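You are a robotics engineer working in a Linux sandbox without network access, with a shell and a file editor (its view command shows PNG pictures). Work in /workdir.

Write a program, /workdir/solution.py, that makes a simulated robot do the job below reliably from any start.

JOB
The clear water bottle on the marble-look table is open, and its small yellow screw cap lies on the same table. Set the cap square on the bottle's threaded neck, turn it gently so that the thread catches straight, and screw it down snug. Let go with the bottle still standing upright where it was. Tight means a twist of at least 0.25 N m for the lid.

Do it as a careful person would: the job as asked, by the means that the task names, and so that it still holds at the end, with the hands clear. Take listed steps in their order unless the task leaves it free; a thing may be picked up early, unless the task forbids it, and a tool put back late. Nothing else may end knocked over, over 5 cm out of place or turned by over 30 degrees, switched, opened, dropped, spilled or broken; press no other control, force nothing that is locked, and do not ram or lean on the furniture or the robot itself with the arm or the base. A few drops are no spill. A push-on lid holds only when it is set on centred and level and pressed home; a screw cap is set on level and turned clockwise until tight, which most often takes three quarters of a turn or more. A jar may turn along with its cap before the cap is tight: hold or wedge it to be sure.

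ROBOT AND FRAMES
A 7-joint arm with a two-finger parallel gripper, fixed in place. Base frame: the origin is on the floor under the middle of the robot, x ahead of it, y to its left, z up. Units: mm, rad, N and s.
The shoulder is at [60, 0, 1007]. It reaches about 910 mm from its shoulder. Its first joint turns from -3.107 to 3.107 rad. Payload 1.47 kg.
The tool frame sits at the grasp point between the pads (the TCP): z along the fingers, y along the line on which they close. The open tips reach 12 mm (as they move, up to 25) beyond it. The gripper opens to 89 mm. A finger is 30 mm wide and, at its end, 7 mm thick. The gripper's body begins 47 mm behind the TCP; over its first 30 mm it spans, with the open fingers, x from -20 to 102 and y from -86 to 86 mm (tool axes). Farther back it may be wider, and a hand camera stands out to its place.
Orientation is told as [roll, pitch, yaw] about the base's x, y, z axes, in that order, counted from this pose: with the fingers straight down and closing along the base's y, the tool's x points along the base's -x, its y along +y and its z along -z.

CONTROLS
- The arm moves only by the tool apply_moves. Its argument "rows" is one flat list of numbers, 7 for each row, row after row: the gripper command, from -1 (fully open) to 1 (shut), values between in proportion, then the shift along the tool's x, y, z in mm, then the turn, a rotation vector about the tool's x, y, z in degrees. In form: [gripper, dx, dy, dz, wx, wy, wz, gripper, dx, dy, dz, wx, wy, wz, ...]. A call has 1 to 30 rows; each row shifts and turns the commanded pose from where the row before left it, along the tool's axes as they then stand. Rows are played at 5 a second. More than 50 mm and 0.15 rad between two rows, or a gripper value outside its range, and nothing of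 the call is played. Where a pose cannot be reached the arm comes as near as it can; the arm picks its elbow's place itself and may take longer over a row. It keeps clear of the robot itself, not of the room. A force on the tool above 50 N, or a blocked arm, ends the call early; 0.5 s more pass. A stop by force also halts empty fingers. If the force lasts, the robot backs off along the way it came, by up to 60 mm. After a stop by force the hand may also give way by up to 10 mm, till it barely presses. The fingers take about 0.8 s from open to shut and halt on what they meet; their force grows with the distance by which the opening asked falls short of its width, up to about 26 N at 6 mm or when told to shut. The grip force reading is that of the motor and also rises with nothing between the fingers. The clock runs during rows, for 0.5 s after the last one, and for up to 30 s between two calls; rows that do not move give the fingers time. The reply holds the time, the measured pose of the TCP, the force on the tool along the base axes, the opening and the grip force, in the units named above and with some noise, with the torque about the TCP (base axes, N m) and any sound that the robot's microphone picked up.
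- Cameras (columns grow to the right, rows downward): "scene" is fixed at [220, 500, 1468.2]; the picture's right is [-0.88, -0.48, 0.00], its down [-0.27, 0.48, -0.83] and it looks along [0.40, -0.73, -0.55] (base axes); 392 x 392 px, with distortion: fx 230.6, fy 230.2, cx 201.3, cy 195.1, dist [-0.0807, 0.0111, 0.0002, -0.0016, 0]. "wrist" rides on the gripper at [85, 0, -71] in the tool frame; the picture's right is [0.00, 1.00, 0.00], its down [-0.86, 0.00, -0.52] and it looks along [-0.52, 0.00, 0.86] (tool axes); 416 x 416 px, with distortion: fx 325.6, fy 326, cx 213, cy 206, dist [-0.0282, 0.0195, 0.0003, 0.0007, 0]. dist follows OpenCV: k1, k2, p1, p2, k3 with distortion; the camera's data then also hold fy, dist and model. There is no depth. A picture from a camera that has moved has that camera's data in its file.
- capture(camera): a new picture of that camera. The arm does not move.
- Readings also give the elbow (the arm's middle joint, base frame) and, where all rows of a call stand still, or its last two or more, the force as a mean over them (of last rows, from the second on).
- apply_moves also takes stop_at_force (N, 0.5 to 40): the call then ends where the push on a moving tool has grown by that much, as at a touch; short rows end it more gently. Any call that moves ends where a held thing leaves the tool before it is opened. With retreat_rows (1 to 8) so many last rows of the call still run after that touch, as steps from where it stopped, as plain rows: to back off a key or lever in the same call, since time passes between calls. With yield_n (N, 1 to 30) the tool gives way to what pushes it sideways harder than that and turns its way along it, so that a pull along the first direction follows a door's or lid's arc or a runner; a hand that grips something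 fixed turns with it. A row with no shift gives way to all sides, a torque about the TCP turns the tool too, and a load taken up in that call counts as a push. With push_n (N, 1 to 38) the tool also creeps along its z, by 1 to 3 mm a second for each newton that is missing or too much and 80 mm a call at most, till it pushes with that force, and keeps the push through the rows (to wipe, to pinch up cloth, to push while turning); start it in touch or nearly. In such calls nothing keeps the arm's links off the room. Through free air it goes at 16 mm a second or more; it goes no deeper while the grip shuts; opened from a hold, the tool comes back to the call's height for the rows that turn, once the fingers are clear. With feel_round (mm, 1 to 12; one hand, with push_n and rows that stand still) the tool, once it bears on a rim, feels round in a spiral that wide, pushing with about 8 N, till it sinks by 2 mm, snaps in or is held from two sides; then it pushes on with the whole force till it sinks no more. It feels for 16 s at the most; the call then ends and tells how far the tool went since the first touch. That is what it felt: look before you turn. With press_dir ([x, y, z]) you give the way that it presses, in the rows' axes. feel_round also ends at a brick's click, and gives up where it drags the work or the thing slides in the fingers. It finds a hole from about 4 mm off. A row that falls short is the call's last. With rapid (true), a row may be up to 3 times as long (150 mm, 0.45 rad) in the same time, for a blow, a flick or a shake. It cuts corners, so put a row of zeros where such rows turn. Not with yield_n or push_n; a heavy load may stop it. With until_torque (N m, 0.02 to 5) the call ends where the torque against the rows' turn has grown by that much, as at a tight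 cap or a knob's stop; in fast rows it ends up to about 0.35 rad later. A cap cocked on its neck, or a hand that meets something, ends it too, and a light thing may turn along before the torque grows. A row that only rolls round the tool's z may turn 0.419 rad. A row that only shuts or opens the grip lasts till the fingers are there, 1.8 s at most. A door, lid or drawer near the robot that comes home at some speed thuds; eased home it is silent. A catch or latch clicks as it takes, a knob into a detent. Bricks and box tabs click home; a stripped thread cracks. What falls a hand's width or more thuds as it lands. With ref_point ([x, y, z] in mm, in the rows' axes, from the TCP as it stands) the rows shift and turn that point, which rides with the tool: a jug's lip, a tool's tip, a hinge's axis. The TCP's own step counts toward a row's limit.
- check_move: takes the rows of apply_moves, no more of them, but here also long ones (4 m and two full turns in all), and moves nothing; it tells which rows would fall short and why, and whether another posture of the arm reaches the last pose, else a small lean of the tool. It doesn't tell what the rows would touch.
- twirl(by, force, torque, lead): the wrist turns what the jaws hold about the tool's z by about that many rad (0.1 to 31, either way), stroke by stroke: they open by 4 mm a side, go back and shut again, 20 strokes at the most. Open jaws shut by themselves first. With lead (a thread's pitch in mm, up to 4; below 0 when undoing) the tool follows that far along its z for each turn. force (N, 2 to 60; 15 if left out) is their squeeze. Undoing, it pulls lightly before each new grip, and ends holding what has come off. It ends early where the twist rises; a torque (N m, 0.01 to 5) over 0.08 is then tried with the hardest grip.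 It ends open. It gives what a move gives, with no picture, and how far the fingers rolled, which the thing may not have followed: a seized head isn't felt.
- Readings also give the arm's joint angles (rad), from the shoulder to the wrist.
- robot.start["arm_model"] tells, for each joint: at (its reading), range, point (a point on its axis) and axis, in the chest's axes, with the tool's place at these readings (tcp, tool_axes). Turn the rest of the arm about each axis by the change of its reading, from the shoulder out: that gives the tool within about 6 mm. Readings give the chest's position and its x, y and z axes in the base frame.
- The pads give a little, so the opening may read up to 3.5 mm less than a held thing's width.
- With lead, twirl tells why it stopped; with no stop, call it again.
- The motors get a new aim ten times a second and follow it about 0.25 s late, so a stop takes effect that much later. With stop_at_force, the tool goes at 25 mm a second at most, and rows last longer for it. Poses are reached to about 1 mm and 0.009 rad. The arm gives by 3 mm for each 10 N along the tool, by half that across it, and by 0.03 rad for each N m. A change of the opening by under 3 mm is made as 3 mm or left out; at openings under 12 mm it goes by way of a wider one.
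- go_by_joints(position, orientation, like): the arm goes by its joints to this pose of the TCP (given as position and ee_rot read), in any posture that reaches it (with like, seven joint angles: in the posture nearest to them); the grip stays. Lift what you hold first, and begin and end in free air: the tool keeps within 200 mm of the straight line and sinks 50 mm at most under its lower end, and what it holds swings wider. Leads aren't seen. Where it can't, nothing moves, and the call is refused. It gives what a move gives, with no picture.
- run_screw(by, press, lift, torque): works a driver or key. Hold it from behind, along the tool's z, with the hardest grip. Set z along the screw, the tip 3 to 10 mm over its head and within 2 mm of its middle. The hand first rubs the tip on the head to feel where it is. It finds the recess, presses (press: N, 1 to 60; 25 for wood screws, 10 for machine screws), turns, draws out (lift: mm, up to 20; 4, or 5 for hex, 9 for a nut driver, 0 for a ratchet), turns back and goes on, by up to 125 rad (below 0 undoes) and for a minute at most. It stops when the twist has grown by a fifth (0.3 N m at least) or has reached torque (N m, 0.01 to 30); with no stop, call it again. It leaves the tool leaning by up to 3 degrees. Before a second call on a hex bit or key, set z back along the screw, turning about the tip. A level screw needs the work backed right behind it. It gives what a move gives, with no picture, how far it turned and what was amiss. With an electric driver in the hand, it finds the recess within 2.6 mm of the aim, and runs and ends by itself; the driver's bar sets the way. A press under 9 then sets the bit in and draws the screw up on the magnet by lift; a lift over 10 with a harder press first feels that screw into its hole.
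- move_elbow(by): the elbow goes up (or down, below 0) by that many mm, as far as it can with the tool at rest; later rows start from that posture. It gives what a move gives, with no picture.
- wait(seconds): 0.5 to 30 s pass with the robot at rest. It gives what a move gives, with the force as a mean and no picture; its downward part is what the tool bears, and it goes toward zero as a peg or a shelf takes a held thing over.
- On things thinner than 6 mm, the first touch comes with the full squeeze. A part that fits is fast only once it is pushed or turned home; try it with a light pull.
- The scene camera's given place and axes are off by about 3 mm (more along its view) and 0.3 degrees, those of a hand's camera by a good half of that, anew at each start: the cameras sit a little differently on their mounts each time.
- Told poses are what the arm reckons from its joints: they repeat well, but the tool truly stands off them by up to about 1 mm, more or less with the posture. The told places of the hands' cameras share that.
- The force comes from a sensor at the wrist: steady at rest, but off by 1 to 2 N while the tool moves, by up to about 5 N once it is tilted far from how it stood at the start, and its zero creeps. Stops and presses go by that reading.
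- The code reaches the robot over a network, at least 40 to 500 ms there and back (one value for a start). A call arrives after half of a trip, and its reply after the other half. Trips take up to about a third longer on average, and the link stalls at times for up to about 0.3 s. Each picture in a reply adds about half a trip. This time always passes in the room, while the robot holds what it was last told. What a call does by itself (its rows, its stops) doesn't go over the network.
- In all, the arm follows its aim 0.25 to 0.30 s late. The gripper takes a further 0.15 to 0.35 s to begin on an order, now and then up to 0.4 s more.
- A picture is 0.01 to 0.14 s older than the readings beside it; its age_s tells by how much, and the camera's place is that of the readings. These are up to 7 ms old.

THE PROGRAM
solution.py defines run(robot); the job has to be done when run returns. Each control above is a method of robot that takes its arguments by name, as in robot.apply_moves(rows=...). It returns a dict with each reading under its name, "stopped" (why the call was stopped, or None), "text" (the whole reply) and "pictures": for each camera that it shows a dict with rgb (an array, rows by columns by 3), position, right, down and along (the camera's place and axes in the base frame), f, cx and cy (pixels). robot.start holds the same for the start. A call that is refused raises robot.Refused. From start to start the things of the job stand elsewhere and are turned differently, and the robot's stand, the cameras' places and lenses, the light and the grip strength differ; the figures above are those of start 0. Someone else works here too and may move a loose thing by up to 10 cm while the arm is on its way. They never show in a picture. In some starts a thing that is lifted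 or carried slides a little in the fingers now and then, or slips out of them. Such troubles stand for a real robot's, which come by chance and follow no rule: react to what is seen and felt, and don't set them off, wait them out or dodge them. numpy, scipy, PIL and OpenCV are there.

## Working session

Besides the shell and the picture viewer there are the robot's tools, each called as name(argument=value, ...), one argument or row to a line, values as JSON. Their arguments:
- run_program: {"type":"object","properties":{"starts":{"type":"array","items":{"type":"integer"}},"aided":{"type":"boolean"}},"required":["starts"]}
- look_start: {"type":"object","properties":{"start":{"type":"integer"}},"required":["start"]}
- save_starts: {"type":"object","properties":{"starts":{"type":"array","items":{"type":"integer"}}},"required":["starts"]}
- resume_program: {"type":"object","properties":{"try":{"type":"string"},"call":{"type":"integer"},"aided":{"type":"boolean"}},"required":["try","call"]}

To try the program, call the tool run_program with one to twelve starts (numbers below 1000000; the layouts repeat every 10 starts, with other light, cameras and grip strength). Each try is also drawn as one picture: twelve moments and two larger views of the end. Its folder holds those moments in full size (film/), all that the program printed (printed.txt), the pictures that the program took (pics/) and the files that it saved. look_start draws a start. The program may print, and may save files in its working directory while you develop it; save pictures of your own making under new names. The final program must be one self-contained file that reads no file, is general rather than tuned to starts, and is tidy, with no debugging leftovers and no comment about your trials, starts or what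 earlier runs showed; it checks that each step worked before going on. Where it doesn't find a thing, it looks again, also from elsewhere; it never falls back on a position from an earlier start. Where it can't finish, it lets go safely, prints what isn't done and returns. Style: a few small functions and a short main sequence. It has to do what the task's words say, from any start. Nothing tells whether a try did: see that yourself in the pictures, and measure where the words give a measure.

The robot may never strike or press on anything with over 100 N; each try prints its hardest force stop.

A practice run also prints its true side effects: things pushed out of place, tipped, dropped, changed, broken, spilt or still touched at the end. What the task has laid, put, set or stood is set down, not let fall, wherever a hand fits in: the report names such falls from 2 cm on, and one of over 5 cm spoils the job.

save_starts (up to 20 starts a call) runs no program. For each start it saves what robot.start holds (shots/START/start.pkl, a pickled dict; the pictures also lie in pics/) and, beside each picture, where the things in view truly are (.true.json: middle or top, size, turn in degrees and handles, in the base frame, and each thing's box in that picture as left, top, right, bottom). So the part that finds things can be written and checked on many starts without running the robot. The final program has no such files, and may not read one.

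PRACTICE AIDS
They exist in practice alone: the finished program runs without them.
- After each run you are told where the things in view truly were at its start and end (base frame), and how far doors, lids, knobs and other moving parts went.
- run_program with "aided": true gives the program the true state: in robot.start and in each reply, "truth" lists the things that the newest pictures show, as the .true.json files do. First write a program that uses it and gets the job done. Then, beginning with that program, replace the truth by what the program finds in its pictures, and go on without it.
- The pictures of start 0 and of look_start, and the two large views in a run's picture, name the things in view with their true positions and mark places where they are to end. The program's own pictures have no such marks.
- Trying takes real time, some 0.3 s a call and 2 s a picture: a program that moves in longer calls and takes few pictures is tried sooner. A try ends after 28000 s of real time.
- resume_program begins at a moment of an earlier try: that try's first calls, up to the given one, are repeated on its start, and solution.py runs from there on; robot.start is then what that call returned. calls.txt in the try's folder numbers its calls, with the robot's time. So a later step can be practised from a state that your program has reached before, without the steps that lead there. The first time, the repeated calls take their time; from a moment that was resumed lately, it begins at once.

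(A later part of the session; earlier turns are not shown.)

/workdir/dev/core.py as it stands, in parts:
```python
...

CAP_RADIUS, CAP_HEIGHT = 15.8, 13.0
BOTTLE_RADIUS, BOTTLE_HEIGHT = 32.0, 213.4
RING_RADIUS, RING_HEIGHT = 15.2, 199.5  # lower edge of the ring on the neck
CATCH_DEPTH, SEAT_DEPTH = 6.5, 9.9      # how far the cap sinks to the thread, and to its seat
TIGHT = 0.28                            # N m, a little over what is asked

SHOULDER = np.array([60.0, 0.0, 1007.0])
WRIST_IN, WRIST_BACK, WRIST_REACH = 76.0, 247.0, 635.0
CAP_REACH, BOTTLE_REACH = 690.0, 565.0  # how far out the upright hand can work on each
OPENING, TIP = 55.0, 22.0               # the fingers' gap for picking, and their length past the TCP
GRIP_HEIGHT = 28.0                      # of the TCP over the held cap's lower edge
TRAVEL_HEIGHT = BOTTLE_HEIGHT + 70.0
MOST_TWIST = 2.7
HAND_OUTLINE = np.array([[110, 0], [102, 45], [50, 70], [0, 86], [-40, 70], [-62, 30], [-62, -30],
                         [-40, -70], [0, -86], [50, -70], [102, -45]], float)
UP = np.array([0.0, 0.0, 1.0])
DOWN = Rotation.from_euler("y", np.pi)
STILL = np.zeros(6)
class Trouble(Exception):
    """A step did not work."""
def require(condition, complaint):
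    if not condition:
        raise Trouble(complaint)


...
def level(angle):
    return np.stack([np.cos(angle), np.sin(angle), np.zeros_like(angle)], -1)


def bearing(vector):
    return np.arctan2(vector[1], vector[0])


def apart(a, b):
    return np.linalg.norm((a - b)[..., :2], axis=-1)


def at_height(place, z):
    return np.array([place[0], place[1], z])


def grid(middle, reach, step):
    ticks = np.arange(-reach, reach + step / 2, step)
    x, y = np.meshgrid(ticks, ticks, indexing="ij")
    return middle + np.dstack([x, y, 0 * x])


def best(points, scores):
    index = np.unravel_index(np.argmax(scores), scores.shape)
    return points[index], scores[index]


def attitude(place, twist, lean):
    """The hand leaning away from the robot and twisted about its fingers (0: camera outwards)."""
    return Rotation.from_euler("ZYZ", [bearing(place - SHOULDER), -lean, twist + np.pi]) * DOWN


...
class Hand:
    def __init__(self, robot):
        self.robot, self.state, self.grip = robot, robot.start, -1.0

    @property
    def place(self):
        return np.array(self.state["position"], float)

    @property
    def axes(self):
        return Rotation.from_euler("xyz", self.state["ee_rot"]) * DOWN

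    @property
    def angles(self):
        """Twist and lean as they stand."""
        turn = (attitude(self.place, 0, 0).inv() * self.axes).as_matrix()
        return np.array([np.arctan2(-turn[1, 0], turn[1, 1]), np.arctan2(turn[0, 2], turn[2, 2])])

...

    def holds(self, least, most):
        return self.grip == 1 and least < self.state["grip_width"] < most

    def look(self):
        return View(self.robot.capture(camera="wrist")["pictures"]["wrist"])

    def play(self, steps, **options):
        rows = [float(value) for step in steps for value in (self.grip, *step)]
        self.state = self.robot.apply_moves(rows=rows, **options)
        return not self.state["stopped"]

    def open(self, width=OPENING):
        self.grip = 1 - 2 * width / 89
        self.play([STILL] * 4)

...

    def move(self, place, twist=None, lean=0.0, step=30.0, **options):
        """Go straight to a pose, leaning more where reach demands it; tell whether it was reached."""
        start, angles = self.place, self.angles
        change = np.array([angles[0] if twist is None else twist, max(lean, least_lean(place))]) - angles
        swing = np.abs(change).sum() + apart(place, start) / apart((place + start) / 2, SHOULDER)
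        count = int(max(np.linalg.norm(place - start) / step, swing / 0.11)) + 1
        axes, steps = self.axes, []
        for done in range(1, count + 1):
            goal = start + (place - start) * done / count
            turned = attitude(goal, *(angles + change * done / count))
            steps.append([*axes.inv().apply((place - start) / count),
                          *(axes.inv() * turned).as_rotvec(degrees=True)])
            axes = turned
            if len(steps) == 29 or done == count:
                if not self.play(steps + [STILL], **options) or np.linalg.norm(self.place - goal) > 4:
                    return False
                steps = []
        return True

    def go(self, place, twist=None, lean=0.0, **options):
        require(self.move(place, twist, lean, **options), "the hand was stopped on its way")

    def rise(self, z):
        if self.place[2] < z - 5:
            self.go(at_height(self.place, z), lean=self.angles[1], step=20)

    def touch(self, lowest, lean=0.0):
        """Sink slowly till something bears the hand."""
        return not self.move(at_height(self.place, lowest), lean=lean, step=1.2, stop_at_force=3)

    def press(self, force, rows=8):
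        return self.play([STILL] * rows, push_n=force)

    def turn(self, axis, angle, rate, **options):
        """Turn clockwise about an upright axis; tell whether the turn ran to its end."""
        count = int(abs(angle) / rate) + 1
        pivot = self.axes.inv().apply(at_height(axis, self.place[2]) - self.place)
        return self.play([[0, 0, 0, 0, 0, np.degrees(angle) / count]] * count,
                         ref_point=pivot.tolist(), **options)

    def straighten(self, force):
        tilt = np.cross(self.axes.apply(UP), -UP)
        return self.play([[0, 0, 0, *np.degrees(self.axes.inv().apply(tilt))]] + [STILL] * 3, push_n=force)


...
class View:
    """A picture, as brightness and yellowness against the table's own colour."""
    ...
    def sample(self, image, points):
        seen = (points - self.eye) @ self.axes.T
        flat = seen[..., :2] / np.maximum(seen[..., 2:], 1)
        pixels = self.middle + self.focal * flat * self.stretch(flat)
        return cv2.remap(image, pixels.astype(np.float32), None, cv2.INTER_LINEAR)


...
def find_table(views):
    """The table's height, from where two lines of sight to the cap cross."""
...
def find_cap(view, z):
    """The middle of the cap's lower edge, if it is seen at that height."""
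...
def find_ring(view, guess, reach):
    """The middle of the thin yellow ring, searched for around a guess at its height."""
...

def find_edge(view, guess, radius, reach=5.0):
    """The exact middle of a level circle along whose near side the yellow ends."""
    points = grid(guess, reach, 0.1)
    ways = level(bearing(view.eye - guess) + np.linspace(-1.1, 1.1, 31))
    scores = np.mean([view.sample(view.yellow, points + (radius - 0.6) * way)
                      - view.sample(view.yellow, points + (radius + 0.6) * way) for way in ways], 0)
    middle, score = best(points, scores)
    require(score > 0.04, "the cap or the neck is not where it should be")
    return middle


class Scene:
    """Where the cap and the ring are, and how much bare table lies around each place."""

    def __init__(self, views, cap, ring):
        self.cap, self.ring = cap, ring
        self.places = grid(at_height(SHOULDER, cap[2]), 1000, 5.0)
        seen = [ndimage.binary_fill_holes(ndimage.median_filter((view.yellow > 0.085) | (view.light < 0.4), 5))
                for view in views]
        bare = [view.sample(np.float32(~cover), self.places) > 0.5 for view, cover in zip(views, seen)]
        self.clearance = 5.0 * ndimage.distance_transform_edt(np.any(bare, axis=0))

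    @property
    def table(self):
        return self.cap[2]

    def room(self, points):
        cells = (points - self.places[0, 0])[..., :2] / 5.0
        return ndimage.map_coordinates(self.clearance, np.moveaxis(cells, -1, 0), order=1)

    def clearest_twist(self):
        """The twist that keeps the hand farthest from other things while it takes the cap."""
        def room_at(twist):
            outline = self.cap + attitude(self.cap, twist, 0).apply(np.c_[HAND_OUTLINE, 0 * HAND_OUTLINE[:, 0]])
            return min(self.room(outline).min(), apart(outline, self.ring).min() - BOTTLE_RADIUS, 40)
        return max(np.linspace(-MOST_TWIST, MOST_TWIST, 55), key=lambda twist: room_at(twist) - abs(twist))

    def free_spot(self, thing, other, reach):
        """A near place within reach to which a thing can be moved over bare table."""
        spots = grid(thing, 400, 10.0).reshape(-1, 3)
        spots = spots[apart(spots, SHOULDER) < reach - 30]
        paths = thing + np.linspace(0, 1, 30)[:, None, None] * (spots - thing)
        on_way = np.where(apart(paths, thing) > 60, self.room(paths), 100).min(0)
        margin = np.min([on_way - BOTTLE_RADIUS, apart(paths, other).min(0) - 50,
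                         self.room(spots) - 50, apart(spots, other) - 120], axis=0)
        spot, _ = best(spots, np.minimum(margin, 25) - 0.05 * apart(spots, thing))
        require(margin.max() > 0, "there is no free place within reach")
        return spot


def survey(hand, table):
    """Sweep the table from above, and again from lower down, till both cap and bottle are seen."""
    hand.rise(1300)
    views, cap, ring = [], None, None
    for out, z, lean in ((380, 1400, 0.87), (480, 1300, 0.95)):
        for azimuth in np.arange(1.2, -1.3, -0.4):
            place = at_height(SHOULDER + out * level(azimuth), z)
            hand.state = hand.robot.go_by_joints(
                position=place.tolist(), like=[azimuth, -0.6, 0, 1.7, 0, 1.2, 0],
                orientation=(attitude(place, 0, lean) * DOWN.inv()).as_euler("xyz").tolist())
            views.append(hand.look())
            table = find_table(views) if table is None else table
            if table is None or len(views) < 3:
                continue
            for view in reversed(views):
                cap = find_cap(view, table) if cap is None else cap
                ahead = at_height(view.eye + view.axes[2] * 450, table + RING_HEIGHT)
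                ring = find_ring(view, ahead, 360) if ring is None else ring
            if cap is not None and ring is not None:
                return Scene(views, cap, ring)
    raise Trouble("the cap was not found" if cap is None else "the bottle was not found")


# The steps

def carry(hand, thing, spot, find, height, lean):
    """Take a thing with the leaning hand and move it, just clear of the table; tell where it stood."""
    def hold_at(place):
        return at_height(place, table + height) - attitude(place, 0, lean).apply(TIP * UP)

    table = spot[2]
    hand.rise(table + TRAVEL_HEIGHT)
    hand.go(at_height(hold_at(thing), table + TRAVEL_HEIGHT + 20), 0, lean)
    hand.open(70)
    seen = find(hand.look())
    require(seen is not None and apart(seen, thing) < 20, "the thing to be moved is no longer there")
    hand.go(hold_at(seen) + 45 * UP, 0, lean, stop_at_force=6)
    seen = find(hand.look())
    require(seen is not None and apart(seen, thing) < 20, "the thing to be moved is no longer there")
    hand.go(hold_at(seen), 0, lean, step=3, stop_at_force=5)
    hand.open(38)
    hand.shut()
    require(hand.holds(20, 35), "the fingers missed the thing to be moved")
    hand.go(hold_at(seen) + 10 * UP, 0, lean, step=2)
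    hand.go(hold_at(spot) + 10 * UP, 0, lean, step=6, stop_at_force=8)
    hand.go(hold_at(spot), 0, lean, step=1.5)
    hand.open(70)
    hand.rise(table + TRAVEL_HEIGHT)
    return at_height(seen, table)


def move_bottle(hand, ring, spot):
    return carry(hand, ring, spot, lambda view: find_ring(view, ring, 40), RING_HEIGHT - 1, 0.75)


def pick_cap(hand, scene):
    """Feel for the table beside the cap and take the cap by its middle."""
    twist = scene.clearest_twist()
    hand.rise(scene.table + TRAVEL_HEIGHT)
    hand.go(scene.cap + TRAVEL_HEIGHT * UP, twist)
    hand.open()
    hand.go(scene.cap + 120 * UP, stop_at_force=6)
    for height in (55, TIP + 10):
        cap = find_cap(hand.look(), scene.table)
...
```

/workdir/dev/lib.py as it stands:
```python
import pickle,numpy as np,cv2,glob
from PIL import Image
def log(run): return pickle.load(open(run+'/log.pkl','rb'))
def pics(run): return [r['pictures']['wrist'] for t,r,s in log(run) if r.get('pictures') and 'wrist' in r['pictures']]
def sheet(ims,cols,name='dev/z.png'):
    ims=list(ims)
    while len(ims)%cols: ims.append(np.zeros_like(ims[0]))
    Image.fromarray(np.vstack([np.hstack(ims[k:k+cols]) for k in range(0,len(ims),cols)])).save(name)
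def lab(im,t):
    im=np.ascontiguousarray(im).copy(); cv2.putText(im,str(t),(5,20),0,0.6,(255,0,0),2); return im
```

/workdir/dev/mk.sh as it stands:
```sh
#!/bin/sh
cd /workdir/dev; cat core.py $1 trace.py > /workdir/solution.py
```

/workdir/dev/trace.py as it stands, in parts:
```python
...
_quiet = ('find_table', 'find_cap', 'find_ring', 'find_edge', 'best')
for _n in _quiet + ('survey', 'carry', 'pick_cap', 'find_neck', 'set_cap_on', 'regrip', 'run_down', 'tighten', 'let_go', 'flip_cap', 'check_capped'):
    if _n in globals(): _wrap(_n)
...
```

View /workdir/dev/sheet_wrist.png

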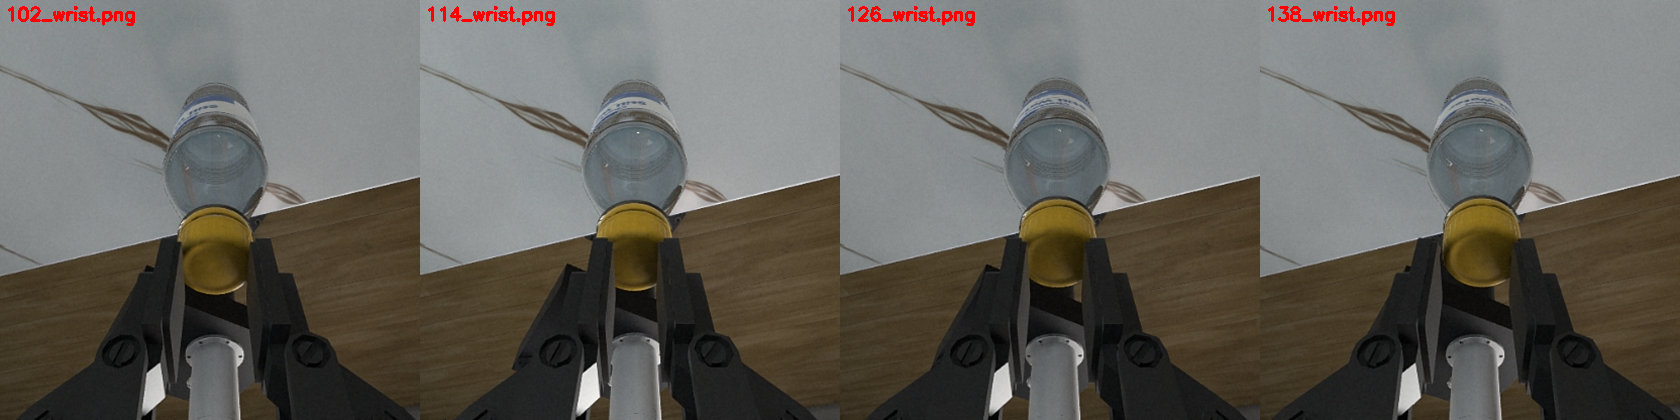

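```bash
cd /workdir; grep -A1 -E "^[0-9]+ (shut|go|seat|lift)" runs/013_start1/printed.txt runs/014_start1/printed.txt -h | cut -c1-150 | head -30; cat > dev/c1.py <<'E'
from lib import *
from core import *
def fit(view,guess,radius,reach=4):
    points = grid(guess, reach, 0.1)
    ways = level(bearing(view.eye - guess) + np.linspace(-1.1, 1.1, 31))
    scores = np.mean([view.sample(view.yellow, points + (radius - 0.6) * way) - view.sample(view.yellow, points + (radius + 0.6) * way) for way in ways], 0)
    return best(points,scores)
for run in ['runs/019_start2','runs/019_start3','runs/005_start2']:
  for n,(tag,r,s) in enumerate(log(run)):
    if not r.get('pictures') or 'wrist' not in r['pictures'] or not 1115<s['position'][2]<1130 or n>60: continue
    T={t['name']:np.array(t['centre'],float) for t in r['truth']}
    if 'lid' not in T: continue
    v=View(r['pictures']['wrist']); R=Rotation.from_euler('xyz',s['ee_rot'])*DOWN
    o=[]
    for g,rs in [(at_height(T['lid'],s['position'][2]-(28.2 if '019' in run else 27.1)),np.arange(13.5,17,0.25)),(at_height(T['water bottle'],1079.5),np.arange(13.5,17,0.25))]:
        f=[fit(v,g,x) for x in rs]; k=np.argmax([x[1] for x in f])
        o.append((float(rs[k]),round(float(f[k][1]),3),R.inv().apply(f[k][0]-g)[:2].round(1).tolist()))
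    print(run,n,o)
E
python dev/c1.py
```

```text
1 go 1.1 [356.1, -3.9, 1300.4] [-0.003, 0.0, 0.0] F [0.3, 0.2, 0.3] T [-0.02, 0.03, 0.0] w 88.8 0.0  
2 joints 4.9 [461.8, 262.1, 1299.5] [-0.003, 0.523, -2.567] F [0.0, -0.2, 0.0] T [0.01, 0.0, 0.01] w 88.8 0.1  
--
1 go 1.1 [356.1, -3.9, 1300.4] [-0.003, 0.0, 0.0] F [0.3, 0.2, 0.3] T [-0.02, 0.03, 0.0] w 88.8 0.0  
2 joints 4.9 [461.8, 262.1, 1299.5] [-0.003, 0.523, -2.567] F [0.0, -0.2, 0.0] T [0.01, 0.0, 0.01] w 88.8 0.1  
--
4 go 8.2 [669.2, 176.6, 1182.3] [0.002, 0.522, -2.855] F [0.0, 0.2, -0.4] T [-0.01, -0.04, -0.02] w 54.8 0.1  
   aim [668.9 176.1 960.7] -2.859
5 go 10.2 [670.1, 176.2, 961.4] [-0.003, 0.527, -2.867] F [-0.1, -0.2, 0.3] T [0.01, -0.01, 0.0] w 54.8 0.1  
   aim [668.9 176.1 910.7] -2.862
7 go 13.3 [669.0, 175.5, 909.3] [0.007, 0.529, -2.852] F [0.1, 0.1, 0.0] T [-0.01, 0.02, 0.0] w 54.8 0.1  
       [('water', [662.0, 392.0, 986.0], -17.0, 0), ('lid', [672.0, 177.0, 886.0], -45.0, 0)]
8 shut 15.3 [669.1, 175.4, 909.6] [0.007, 0.529, -2.852] F [0.2, 0.0, 0.2] T [-0.02, 0.04, 0.0] w 31.6 23.8 mean force: [-0.02, 0.03, 0.18] 
       [('water', [662.0, 392.0, 986.0], -17.0, 0), ('lid', [672.0, 177.0, 887.0], -45.0, 0)]
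--
10 go 18.7 [670.3, 175.0, 1160.0] [-0.007, 0.516, -2.867] F [0.3, 0.2, -0.2] T [-0.03, 0.03, 0.0] w 31.6 23.6  
       [('water', [662.0, 392.0, 986.0], -17.0, 0), ('lid', [673.0, 177.0, 1137.0], -45.0, 1)]
--
11 go 22.1 [660.0, 375.1, 1160.6] [0.007, 0.52, -1.826] F [0.1, -0.1, -0.2] T [0.01, 0.0, -0.01] w 31.6 23.4 out of reach, approached as far as the ar
       [('water', [662.0, 392.0, 986.0], -17.0, 0), ('lid', [661.0, 378.0, 1138.0], 14.0, 0)]
--
13 go 24.9 [661.7, 390.3, 1125.7] [-0.005, 0.525, -1.766] F [0.1, -0.3, 0.0] T [0.02, 0.0, 0.0] w 31.6 23.5  
       [('water', [662.0, 392.0, 986.0], -17.0, 0), ('lid', [662.0, 394.0, 1103.0], 18.0, 1)]
--
15 seat 28.4 [660.9, 390.4, 1122.3] [0.003, 0.529, -1.761] F [0.6, 0.3, 4.2] T [0.0, -0.08, 0.0] w 31.6 23.5 mean force: [0.58, 0.15, 3.36] 
       [('water', [662.0, 392.0, 986.0], -17.0, 0), ('lid', [661.0, 394.0, 1100.0], 18.0, 0)]
runs/019_start2 29 [(14.5, 0.139, [0.6, -1.6]), (14.75, 0.113, [1.2, -1.3])]
runs/019_start2 34 [(14.75, 0.132, [-0.3, -1.4]), (14.5, 0.114, [1.6, -1.4])]
runs/019_start2 39 [(14.5, 0.141, [-0.1, -1.2]), (14.5, 0.117, [1.3, -1.2])]
runs/019_start2 44 [(14.0, 0.146, [1.3, -1.0]), (14.5, 0.118, [1.6, -1.7])]
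runs/019_start2 49 [(14.0, 0.144, [1.4, -0.8]), (14.5, 0.118, [1.6, -1.2])]
runs/019_start2 54 [(14.5, 0.138, [0.4, -0.7]), (14.25, 0.118, [2.1, -1.4])]
runs/019_start3 29 [(15.25, 0.162, [0.2, -0.9]), (14.25, 0.129, [2.9, -1.1])]
runs/019_start3 34 [(13.5, 0.139, [2.3, -0.0]), (14.5, 0.132, [2.6, -1.4])]
runs/019_start3 39 [(13.5, 0.148, [2.5, -0.4]), (14.25, 0.132, [3.1, -1.1])]
runs/019_start3 44 [(15.25, 0.135, [-0.2, -0.7]), (14.25, 0.129, [3.0, -0.1])]
runs/019_start3 49 [(13.5, 0.145, [1.9, -0.8]), (14.0, 0.132, [3.2, -0.3])]
runs/019_start3 54 [(13.5, 0.141, [1.3, -0.3]), (14.25, 0.131, [2.8, -1.1])]
runs/019_start3 59 [(15.75, 0.135, [-1.3, -0.5]), (14.0, 0.129, [3.2, -1.4])]
runs/005_start2 14 [(14.5, 0.134, [1.2, -0.7]), (14.5, 0.117, [1.6, -1.5])]
runs/005_start2 17 [(13.75, 0.149, [1.9, -0.9]), (14.5, 0.12, [1.8, -1.2])]
```

```bash
cd /workdir; python - <<'E'
s=open('dev/core.py').read()
a=s.index('CAP_RADIUS, CAP_HEIGHT'); b=s.index('HAND_OUTLINE =')
s=s[:a]+'''CAP_RADIUS, CAP_HEIGHT = 15.8, 13.0
BOTTLE_RADIUS, BOTTLE_HEIGHT = 32.0, 213.0
RING_HEIGHT = 198.0                     # of the lower edge of the yellow ring on the neck
CAP_EDGE, RING_EDGE = 14.5, 14.8        # radii at which the yellow of each is seen to end
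CATCH_DEPTH, THREAD_DEPTH = 6.5, 2.8    # the cap sinks so far to the thread, and so far along it
TIGHT = 0.28                            # N m, a little over what is asked

SHOULDER = np.array([60.0, 0.0, 1007.0])
WRIST_IN, WRIST_BACK, WRIST_REACH = 76.0, 247.0, 635.0
CAP_REACH, BOTTLE_REACH = 690.0, 565.0  # how far out the upright hand can work on each
OPEN_GAP, OPEN_TIP = 55.0, 22.0         # the fingers' gap, and how far they then reach past the TCP
PRESS_GAP, PRESS_TIP = 21.0, 25.5
GRIP_HEIGHT = 26.5                      # of the TCP over the held cap's lower edge
TRAVEL_HEIGHT = BOTTLE_HEIGHT + 70.0
MOST_TWIST = 2.7
'''+s[b:]
a=s.index('    def holds(self'); b=s.index('    def look(self')
s=s[:a]+'''    @property
    def holding(self):
        return self.grip == 1 and 20 < self.state["grip_width"] < 35

'''+s[b:]
a=s.index('    def open(self'); b=s.index('    def move(self')
s=s[:a]+'''    def open(self, gap):
        self.grip = 1 - 2 * gap / 89
        self.play([STILL] * 4)

    def grasp(self):
        self.open(38)
        self.open(0)
        require(self.holding, "the fingers closed on nothing")

'''+s[b:]
a=s.index('    def turn(self'); b=s.index('    def straighten')
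s=s[:a]+'''    def turn(self, angle, rows, **options):
        """Turn clockwise about the fingers; tell whether the turn ran to its end."""
        return self.play([[0, 0, 0, 0, 0, np.degrees(angle) / rows]] * rows, **options)

'''+s[b:]
a=s.index('def find_edge'); b=s.index('class Scene')
s=s[:a]+'''def find_edge(view, guess, radius, reach, width):
    """The exact middle of a level circle whose near side borders a yellow band of that width."""
    ways = level(bearing(view.eye - guess) + np.linspace(-1.1, 1.1, 31))
    for step in (0.5, 0.1):
        points = grid(guess, reach, step)
        deep, inner, outer = (np.array([view.sample(view.yellow, points + (radius + shift) * way) for way in ways])
                              for shift in (-width, -0.6, 0.6))
        guess, score = best(points, (np.minimum(deep, inner) - outer).mean(0))
        reach = 1.0
    require(score > 0.04, "the cap or the neck is not where it should be")
    return guess


def cap_edge(view, guess):
    return find_edge(view, guess, CAP_EDGE, 12, 5.0)


def ring_edge(view, guess):
    return find_edge(view, guess, RING_EDGE, 5, 0.6)


'''+s[b:]
a=s.index('class Scene'); b=s.index('    def room(self')
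s=s[:a]+'''class Scene:
    """Where the things were last seen on the table, and how much bare table lies around each place."""

    def __init__(self):
        self.table = self.cap = self.bottle = self.home = self.clearance = None

    def survey(self, hand):
        """Sweep the table from above, and again from lower down, till cap and bottle are both seen."""
        hand.rise(1300)
        views, cap, ring = [], self.cap if hand.holding else None, None
        for out, z, lean in ((380, 1400, 0.87), (480, 1300, 0.95)):
            for azimuth in np.arange(1.2, -1.3, -0.4):
                hand.swing(at_height(SHOULDER + out * level(azimuth), z), lean)
                views.append(hand.look())
                self.table = find_table(views) if self.table is None else self.table
                if self.table is None or len(views) < 3:
                    continue
                for view in reversed(views):
                    ahead = at_height(view.eye + view.axes[2] * 450, self.table + RING_HEIGHT)
                    cap = find_cap(view, self.table) if cap is None else cap
                    ring = find_ring(view, ahead, 360) if ring is None else ring
                if cap is not None and ring is not None:
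                    self.cap, self.bottle = cap, ring
                    return self.map_room(views)
        raise Trouble("the cap was not found" if cap is None else "the bottle was not found")

    def map_room(self, views):
        places, bare = grid(at_height(SHOULDER, self.table), 1000, 5.0), []
        for view in views:
            covered = ndimage.median_filter((view.yellow > 0.085) | (view.light < 0.4), 5)
            bare.append(view.sample(np.float32(~ndimage.binary_fill_holes(covered)), places) > 0.5)
        self.clearance = 5.0 * ndimage.distance_transform_edt(np.any(bare, axis=0))

    def over(self, thing, height):
        return at_height(thing, self.table + height)

'''+s[b:]
s=s.replace('cells = (points - self.places[0, 0])[..., :2] / 5.0','cells = (points - SHOULDER + 1000)[..., :2] / 5.0').replace('apart(outline, self.ring)','apart(outline, self.bottle)')
s=s.replace('''    def rise(self, z):''','''    def swing(self, place, lean):
        """Go by the joints, into the posture that leaves the wrist free to twist either way."""
        self.state = self.robot.go_by_joints(
            position=place.tolist(), like=[float(bearing(place - SHOULDER)), -0.6, 0, 1.7, 0, 1.2, 0],
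            orientation=(attitude(place, 0, lean) * DOWN.inv()).as_euler("xyz").tolist())

    def rise(self, z):''')
a=s.index('def survey(hand, table)')
s=s[:a]+'''# The steps

def carry(hand, scene, thing, spot, find, height, lean):
    """Take a thing with the leaning hand and move it to a spot, just clear of the table."""
    def hold(place, lift):
        return scene.over(place, height + lift) - attitude(place, 0, lean).apply(OPEN_TIP * UP)

    hand.rise(scene.table + TRAVEL_HEIGHT)
    hand.go(scene.over(hold(thing, 0), TRAVEL_HEIGHT + 20), 0, lean)
    hand.open(70)
    hand.go(hold(thing, 60), 0, lean, stop_at_force=6)
    seen = find(hand.look(), thing)
    require(seen is not None and apart(seen, thing) < 20, "the thing to be moved is no longer there")
    hand.go(hold(seen, 0), 0, lean, step=3, stop_at_force=5)
    hand.grasp()
    hand.go(hold(seen, 10), 0, lean, step=2)
    hand.go(hold(spot, 10), 0, lean, step=8, stop_at_force=8)
    set_down(hand, scene)


def set_down(hand, scene):
    require(hand.touch(30), "the table was not felt")
    hand.open(70)
    hand.rise(scene.table + TRAVEL_HEIGHT)


def pick_cap(hand, scene):
    """Feel for the table beside the cap and take the cap by its middle."""
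    hand.rise(scene.table + TRAVEL_HEIGHT)
    hand.go(scene.over(scene.cap, TRAVEL_HEIGHT), scene.clearest_twist())
    hand.open(OPEN_GAP)
    hand.go(scene.over(scene.cap, 120), stop_at_force=6)
    for height in (55, OPEN_TIP + 10):
        cap = find_cap(hand.look(), scene.table)
        require(cap is not None and apart(cap, scene.cap) < 20, "the cap is no longer where it was")
        hand.go(scene.over(cap, height), step=5, stop_at_force=5)
    require(hand.touch(25) and abs(hand.place[2] - OPEN_TIP - scene.table) < 9, "the table was not felt")
    scene.table = hand.place[2] - OPEN_TIP
    hand.go(scene.over(hand.place, GRIP_HEIGHT), step=3)
    scene.cap = cap_edge(hand.look(), scene.over(cap, 0))
    hand.go(scene.over(scene.cap, GRIP_HEIGHT), step=3)
    hand.grasp()


def find_neck(hand, scene):
    """See the neck from opposite sides; tell how far off the camera shows it from the second."""
    hand.rise(scene.table + TRAVEL_HEIGHT)
    sights = []
    for twist in (MOST_TWIST - np.pi, MOST_TWIST):
        hand.go(scene.over(scene.bottle, TRAVEL_HEIGHT), twist)
        require(hand.holding, "the cap slipped out")
        view = hand.look()
        ring = find_ring(view, scene.over(scene.bottle, RING_HEIGHT), 40)
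        require(ring is not None and apart(ring, scene.bottle) < 12, "the bottle is no longer where it was")
        sights.append(ring_edge(view, ring))
        scene.bottle = np.mean(sights, axis=0)
    return sights[1] - scene.bottle


def feel_top(hand, scene, twist):
    """Let go of the cap and rest the fingertips on it; tell how far it has sunk over the rim."""
    hand.open(44)
    hand.go(scene.over(scene.bottle, BOTTLE_HEIGHT + CAP_HEIGHT + PRESS_TIP + 5), step=5)
    hand.go(hand.place, twist)
    hand.open(PRESS_GAP)
    hand.press(5, 10)
    return scene.table + BOTTLE_HEIGHT + CAP_HEIGHT + PRESS_TIP - hand.place[2]


def regrip(hand, scene, sunk, twist):
    hand.go(hand.place + 6 * UP, step=3)
    hand.open(44)
    hand.go(scene.over(scene.bottle, hand.place[2] - scene.table), twist)
    hand.go(scene.over(scene.bottle, BOTTLE_HEIGHT - sunk + GRIP_HEIGHT), step=3, stop_at_force=5)
    hand.grasp()


def lower_onto_neck(hand, scene, camera_error):
    """Line the cap up with the ring by sight and lower it, again and again till it sinks past the rim."""
    rim = scene.table + BOTTLE_HEIGHT + GRIP_HEIGHT
    hand.go(at_height(scene.bottle, rim + 12), step=5, stop_at_force=5)
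    for attempt in range(6):
        require(hand.holding, "the cap slipped out")
        view = hand.look()
        cap = cap_edge(view, scene.over(hand.place, BOTTLE_HEIGHT + hand.place[2] - rim))
        ring = ring_edge(view, scene.over(scene.bottle + camera_error, RING_HEIGHT))
        scene.bottle = ring - camera_error
        search = 0.8 * (attempt > 1) * level(2.4 * attempt)
        hand.go(at_height(hand.place + ring - cap + search, hand.place[2]))
        hand.press(4, 14)
        if abs(rim - hand.place[2] - CATCH_DEPTH) < 2 or attempt == 5:
            return
        rim = hand.place[2]
        hand.go(hand.place + 9 * UP, step=3)


def set_cap_on(hand, scene):
    """Bring the cap to rest on the thread; tell how far it has sunk over the rim."""
    camera_error = find_neck(hand, scene)
    for _ in range(4):
        lower_onto_neck(hand, scene, camera_error)
        sunk = feel_top(hand, scene, MOST_TWIST)
        if abs(sunk - CATCH_DEPTH) < 2.5:
            return sunk
        require(sunk < CATCH_DEPTH, "the cap has fallen off the neck")
        regrip(hand, scene, sunk, MOST_TWIST)
    raise Trouble("the cap does not go onto the neck")


def run_down(hand, scene, caught):
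    """Turn the cap under a light push till it meets its seat."""
    sunk = caught
    for _ in range(4):
        regrip(hand, scene, sunk, MOST_TWIST)
        hand.press(11, 5)
        free = hand.turn(2 * MOST_TWIST, 30, push_n=11, until_torque=0.07)
        hand.press(1, 4)
        scene.bottle = hand.place
        sunk = feel_top(hand, scene, 0.25)
        if not free and sunk - caught > THREAD_DEPTH - 1.2:
            return
    raise Trouble("the cap does not run down to its seat")


def tighten(hand):
    """Bear on the cap with the fingertips, so that the table holds the bottle, and twist."""
    idle = hand.torque
    for _ in range(4):
        hand.press(38)
        hand.straighten(38)
        hand.turn(0.45, 13, push_n=38)
        if hand.torque - idle >= TIGHT:
            return
    raise Trouble("the cap is on but not tight")


def run(robot):
    hand, scene = Hand(robot), Scene()
    for _ in range(4):
        try:
            scene.survey(hand)
            if apart(scene.bottle, SHOULDER) > BOTTLE_REACH:
                scene.home = scene.bottle if scene.home is None else scene.home
                spot = scene.free_spot(scene.bottle, scene.cap, BOTTLE_REACH)
                carry(hand, scene, scene.bottle, spot, lambda view, near: find_ring(view, near, 40), RING_HEIGHT, 0.75)
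                scene.bottle = spot
            if not hand.holding:
                pick_cap(hand, scene)
            caught = set_cap_on(hand, scene)
            break
        except Trouble as trouble:
            print("Starting over:", trouble)
    else:
        return
    run_down(hand, scene, caught)
    tighten(hand)
    hand.press(1)
    hand.press(1, 3)
    hand.rise(scene.table + TRAVEL_HEIGHT)
    if scene.home is not None:
        carry(hand, scene, scene.bottle, scene.home, lambda view, near: find_cap(view, scene.table + 203), RING_HEIGHT, 0.75)
'''
a=s.index('    def touch(self'); b=s.index('    def press(self')
s=s[:a]+'''    def touch(self, depth):
        """Sink slowly, by that much at most; tell whether something bears the hand."""
        return not self.move(self.place - depth * UP, lean=self.angles[1], step=1.2, stop_at_force=3)

'''+s[b:]
open('dev/core.py','w').write(s)
t=open('dev/trace.py').read()
t=t.replace("('survey', 'carry',","('feel_top', 'lower_onto_neck', 'set_down', 'carry',")
open('dev/trace.py','w').write(t)
E
dev/mk.sh; python -c "import sys; sys.path.insert(0,'.'); import solution"
```

```text
(no output)
```

run_program(
  starts=[1,0,4,5,6,9],
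  aided=true,
)

```text
start 1: the program ran to its end; ended at 110 s after 47 calls; force stops 0; side effects: water was pushed out of place; picture: runs/021_start1/film.png
truly, at the start (base frame, mm): water bottle middle [662.0, 392.0, 986.0], turned -17.0 degrees
truly, at the end (base frame, mm): water bottle middle [504.0, 298.0, 986.0], turned -13.0 degrees; lid middle [504.0, 298.0, 1093.0], turned 162.0 degrees; white backing paper middle [506.0, 504.0, 884.0], its own corners [[433.0, 509.0, 885.0], [501.0, 433.0, 897.0], [579.0, 499.0, 890.0], [511.0, 577.0, 884.0]], 100% lying open; fragile sticker middle [506.0, 504.0, 884.0], its own corners [[436.0, 509.0, 885.0], [501.0, 436.0, 897.0], [576.0, 500.0, 889.0], [511.0, 575.0, 883.0]], 100% lying open; white backing paper middle [496.0, 521.0, 883.0], its own corners [[423.0, 531.0, 886.0], [486.0, 449.0, 889.0], [568.0, 512.0, 886.0], [506.0, 594.0, 885.0]], 100% lying open; fragile sticker middle [496.0, 521.0, 883.0], its own corners [[426.0, 531.0, 886.0], [486.0, 452.0, 888.0], [566.0, 512.0, 886.0], [505.0, 591.0, 885.0]], 100% lying open; white backing paper middle [503.0, 541.0, 883.0], its own corners [[433.0, 563.0, 885.0], [481.0, 471.0, 884.0], [573.0, 518.0, 886.0], [526.0, 610.0, 888.0]], 100% lying open; fragile sticker middle [503.0, 541.0, 883.0], its own corners [[436.0, 562.0, 885.0], [482.0, 473.0, 884.0], [570.0, 519.0, 886.0], [525.0, 608.0, 888.0]], 100% lying open; white backing paper middle [498.0, 554.0, 883.0], its own corners [[426.0, 569.0, 886.0], [483.0, 482.0, 883.0], [569.0, 539.0, 886.0], [512.0, 625.0, 891.0]], 100% lying open; fragile sticker middle [498.0, 554.0, 883.0], its own corners [[429.0, 568.0, 886.0], [483.0, 485.0, 882.0], [567.0, 539.0, 885.0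], [512.0, 622.0, 890.0]], 100% lying open; white backing paper middle [502.0, 569.0, 884.0], its own corners [[523.0, 638.0, 896.0], [432.0, 589.0, 891.0], [481.0, 499.0, 881.0], [572.0, 548.0, 887.0]], 100% lying open; fragile sticker middle [502.0, 569.0, 884.0], its own corners [[522.0, 635.0, 895.0], [435.0, 589.0, 890.0], [482.0, 501.0, 881.0], [569.0, 549.0, 887.0]], 100% lying open; small parcel middle [820.0, 326.0, 927.0], turned -47.0 degrees
CRASH Trouble('the hand was stopped on its way')

start 0: the program ran to its end; ended at 121 s after 57 calls; force stops 0; side effects: none; picture: runs/021_start0/film.png
truly, at the start (base frame, mm): water bottle middle [469.0, 229.0, 986.0], turned -107.0 degrees
truly, at the end (base frame, mm): water bottle middle [472.0, 227.0, 986.0], turned -153.0 degrees; lid middle [472.0, 227.0, 1090.0], turned -151.0 degrees; small parcel middle [749.0, 326.0, 927.0], turned -47.0 degrees; white backing paper middle [435.0, 504.0, 884.0], its own corners [[362.0, 509.0, 885.0], [430.0, 433.0, 897.0], [508.0, 499.0, 890.0], [440.0, 577.0, 884.0]], 100% lying open; fragile sticker middle [435.0, 504.0, 884.0], its own corners [[365.0, 509.0, 885.0], [430.0, 436.0, 897.0], [505.0, 500.0, 889.0], [440.0, 575.0, 883.0]], 100% lying open; white backing paper middle [425.0, 521.0, 883.0], its own corners [[353.0, 531.0, 886.0], [415.0, 449.0, 889.0], [498.0, 512.0, 886.0], [435.0, 594.0, 885.0]], 100% lying open; fragile sticker middle [425.0, 521.0, 883.0], its own corners [[355.0, 531.0, 886.0], [416.0, 452.0, 888.0], [495.0, 512.0, 886.0], [434.0, 591.0, 885.0]], 100% lying open

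start 4: the program ran to its end; ended at 119 s after 53 calls; force stops 0; side effects: none; picture: runs/021_start4/film.png
truly, at the start (base frame, mm): water bottle middle [481.0, 366.0, 986.0], turned -135.0 degrees
truly, at the end (base frame, mm): water bottle middle [482.0, 364.0, 986.0], turned 164.0 degrees; lid middle [482.0, 364.0, 1090.0], turned -140.0 degrees; white backing paper middle [471.0, 610.0, 884.0], its own corners [[397.0, 615.0, 885.0], [466.0, 539.0, 897.0], [544.0, 605.0, 890.0], [475.0, 683.0, 884.0]], 100% lying open; fragile sticker middle [471.0, 610.0, 884.0], its own corners [[400.0, 615.0, 885.0], [466.0, 542.0, 897.0], [541.0, 606.0, 889.0], [475.0, 681.0, 883.0]], 100% lying open; small parcel middle [785.0, 432.0, 927.0], turned -47.0 degrees
CRASH Trouble('the hand was stopped on its way')

start 5: the program ran to its end; ended at 105 s after 47 calls; force stops 0; side effects: water was pushed out of place; picture: runs/021_start5/film.png
truly, at the start (base frame, mm): water bottle middle [575.0, 494.0, 986.0], turned -155.0 degrees
truly, at the end (base frame, mm): water bottle middle [447.0, 366.0, 986.0], turned -155.0 degrees; lid middle [447.0, 366.0, 1093.0], turned 171.0 degrees; white backing paper middle [506.0, 575.0, 884.0], its own corners [[433.0, 580.0, 885.0], [501.0, 503.0, 897.0], [579.0, 570.0, 890.0], [511.0, 648.0, 884.0]], 100% lying open; fragile sticker middle [506.0, 575.0, 884.0], its own corners [[436.0, 579.0, 885.0], [501.0, 507.0, 897.0], [576.0, 570.0, 889.0], [511.0, 645.0, 883.0]], 100% lying open; white backing paper middle [496.0, 592.0, 883.0], its own corners [[423.0, 602.0, 886.0], [486.0, 520.0, 889.0], [568.0, 582.0, 886.0], [506.0, 665.0, 885.0]], 100%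 lying open; fragile sticker middle [496.0, 592.0, 883.0], its own corners [[426.0, 602.0, 886.0], [486.0, 523.0, 888.0], [566.0, 583.0, 886.0], [505.0, 662.0, 885.0]], 100% lying open; white backing paper middle [503.0, 611.0, 883.0], its own corners [[433.0, 633.0, 885.0], [481.0, 541.0, 884.0], [573.0, 589.0, 886.0], [526.0, 681.0, 888.0]], 100% lying open; fragile sticker middle [503.0, 611.0, 883.0], its own corners [[436.0, 633.0, 885.0], [482.0, 544.0, 884.0], [570.0, 590.0, 886.0], [525.0, 678.0, 888.0]], 100% lying open; white backing paper middle [502.0, 640.0, 884.0], its own corners [[523.0, 709.0, 896.0], [432.0, 660.0, 891.0], [481.0, 569.0, 881.0], [572.0, 619.0, 887.0]], 100% lying open; fragile sticker middle [502.0, 640.0, 884.0], its own corners [[522.0, 706.0, 895.0], [435.0, 659.0, 890.0], [482.0, 572.0, 881.0], [569.0, 619.0, 887.0]], 100% lying open; small parcel middle [820.0, 396.0, 927.0], turned -47.0 degrees
CRASH Trouble('the hand was stopped on its way')

start 6: the program ran to its end; ended at 154 s after 69 calls; force stops 0; side effects: none; picture: runs/021_start6/film.png
truly, at the start (base frame, mm): water bottle middle [339.0, 410.0, 986.0], turned 165.0 degrees
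truly, at the end (base frame, mm): water bottle middle [340.0, 409.0, 986.0], turned 125.0 degrees; lid middle [340.0, 409.0, 1090.0], turned -114.0 degrees; white backing paper middle [435.0, 575.0, 884.0], its own corners [[362.0, 580.0, 885.0], [430.0, 503.0, 897.0], [508.0, 570.0, 890.0], [440.0, 648.0, 884.0]], 100% lying open; fragile sticker middle [435.0, 575.0, 884.0], its own corners [[365.0, 579.0, 885.0], [430.0, 507.0, 897.0], [505.0, 570.0, 889.0], [440.0, 645.0, 883.0]], 100% lying open; white backing paper middle [425.0, 592.0, 883.0], its own corners [[352.0, 602.0, 886.0], [415.0, 520.0, 889.0], [498.0, 582.0, 886.0], [435.0, 665.0, 885.0]], 100% lying open; fragile sticker middle [425.0, 592.0, 883.0], its own corners [[355.0, 602.0, 886.0], [416.0, 523.0, 888.0], [495.0, 583.0, 886.0], [434.0, 662.0, 885.0]], 100% lying open; white backing paper middle [433.0, 611.0, 883.0], its own corners [[363.0, 633.0, 885.0], [410.0, 541.0, 884.0], [502.0, 589.0, 886.0], [455.0, 681.0, 888.0]], 100% lying open; fragile sticker middle [433.0, 611.0, 883.0], its own corners [[365.0, 633.0, 885.0], [411.0, 544.0, 884.0], [500.0, 590.0, 886.0], [454.0, 678.0, 888.0]], 100% lying open; white backing paper middle [427.0, 625.0, 883.0], its own corners [[355.0, 639.0, 886.0], [412.0, 553.0, 883.0], [499.0, 610.0, 886.0], [442.0, 696.0, 891.0]], 100% lying open; fragile sticker middle [427.0, 625.0, 883.0], its own corners [[358.0, 639.0, 886.0], [413.0, 555.0, 882.0], [496.0, 610.0, 885.0], [441.0, 693.0, 890.0]], 100% lying open; white backing paper middle [431.0, 640.0, 884.0], its own corners [[452.0, 709.0, 896.0], [361.0, 660.0, 891.0], [410.0, 569.0, 881.0], [501.0, 619.0, 887.0]], 100% lying open; fragile sticker middle [431.0, 640.0, 884.0], its own corners [[451.0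, 706.0, 895.0], [364.0, 659.0, 890.0], [411.0, 572.0, 881.0], [499.0, 619.0, 887.0]], 100% lying open

start 9: the program ran to its end; ended at 121 s after 56 calls; force stops 0; side effects: none; picture: runs/021_start9/film.png
truly, at the start (base frame, mm): water bottle middle [337.0, 221.0, 986.0], turned 118.0 degrees
truly, at the end (base frame, mm): water bottle middle [342.0, 221.0, 986.0], turned 73.0 degrees; lid middle [342.0, 221.0, 1090.0], turned -138.0 degrees; white backing paper middle [436.0, 504.0, 884.0], its own corners [[362.0, 509.0, 885.0], [430.0, 432.0, 897.0], [508.0, 499.0, 890.0], [440.0, 577.0, 884.0]], 100% lying open; fragile sticker middle [436.0, 504.0, 884.0], its own corners [[365.0, 509.0, 885.0], [431.0, 436.0, 897.0], [506.0, 499.0, 889.0], [440.0, 574.0, 883.0]], 100% lying open; white backing paper middle [425.0, 521.0, 883.0], its own corners [[353.0, 531.0, 886.0], [415.0, 449.0, 889.0], [498.0, 511.0, 886.0], [435.0, 594.0, 885.0]], 100% lying open; fragile sticker middle [425.0, 521.0, 883.0], its own corners [[355.0, 531.0, 886.0], [416.0, 452.0, 888.0], [495.0, 512.0, 886.0], [435.0, 591.0, 885.0]], 100% lying open; white backing paper middle [433.0, 540.0, 883.0], its own corners [[363.0, 563.0, 885.0], [410.0, 470.0, 884.0], [503.0, 518.0, 886.0], [455.0, 610.0, 888.0]], 100% lying open; fragile sticker middle [433.0, 540.0, 883.0], its own corners [[366.0, 562.0, 885.0], [411.0, 473.0, 884.0], [500.0, 519.0, 886.0], [454.0, 607.0, 888.0]], 100% lying open
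```

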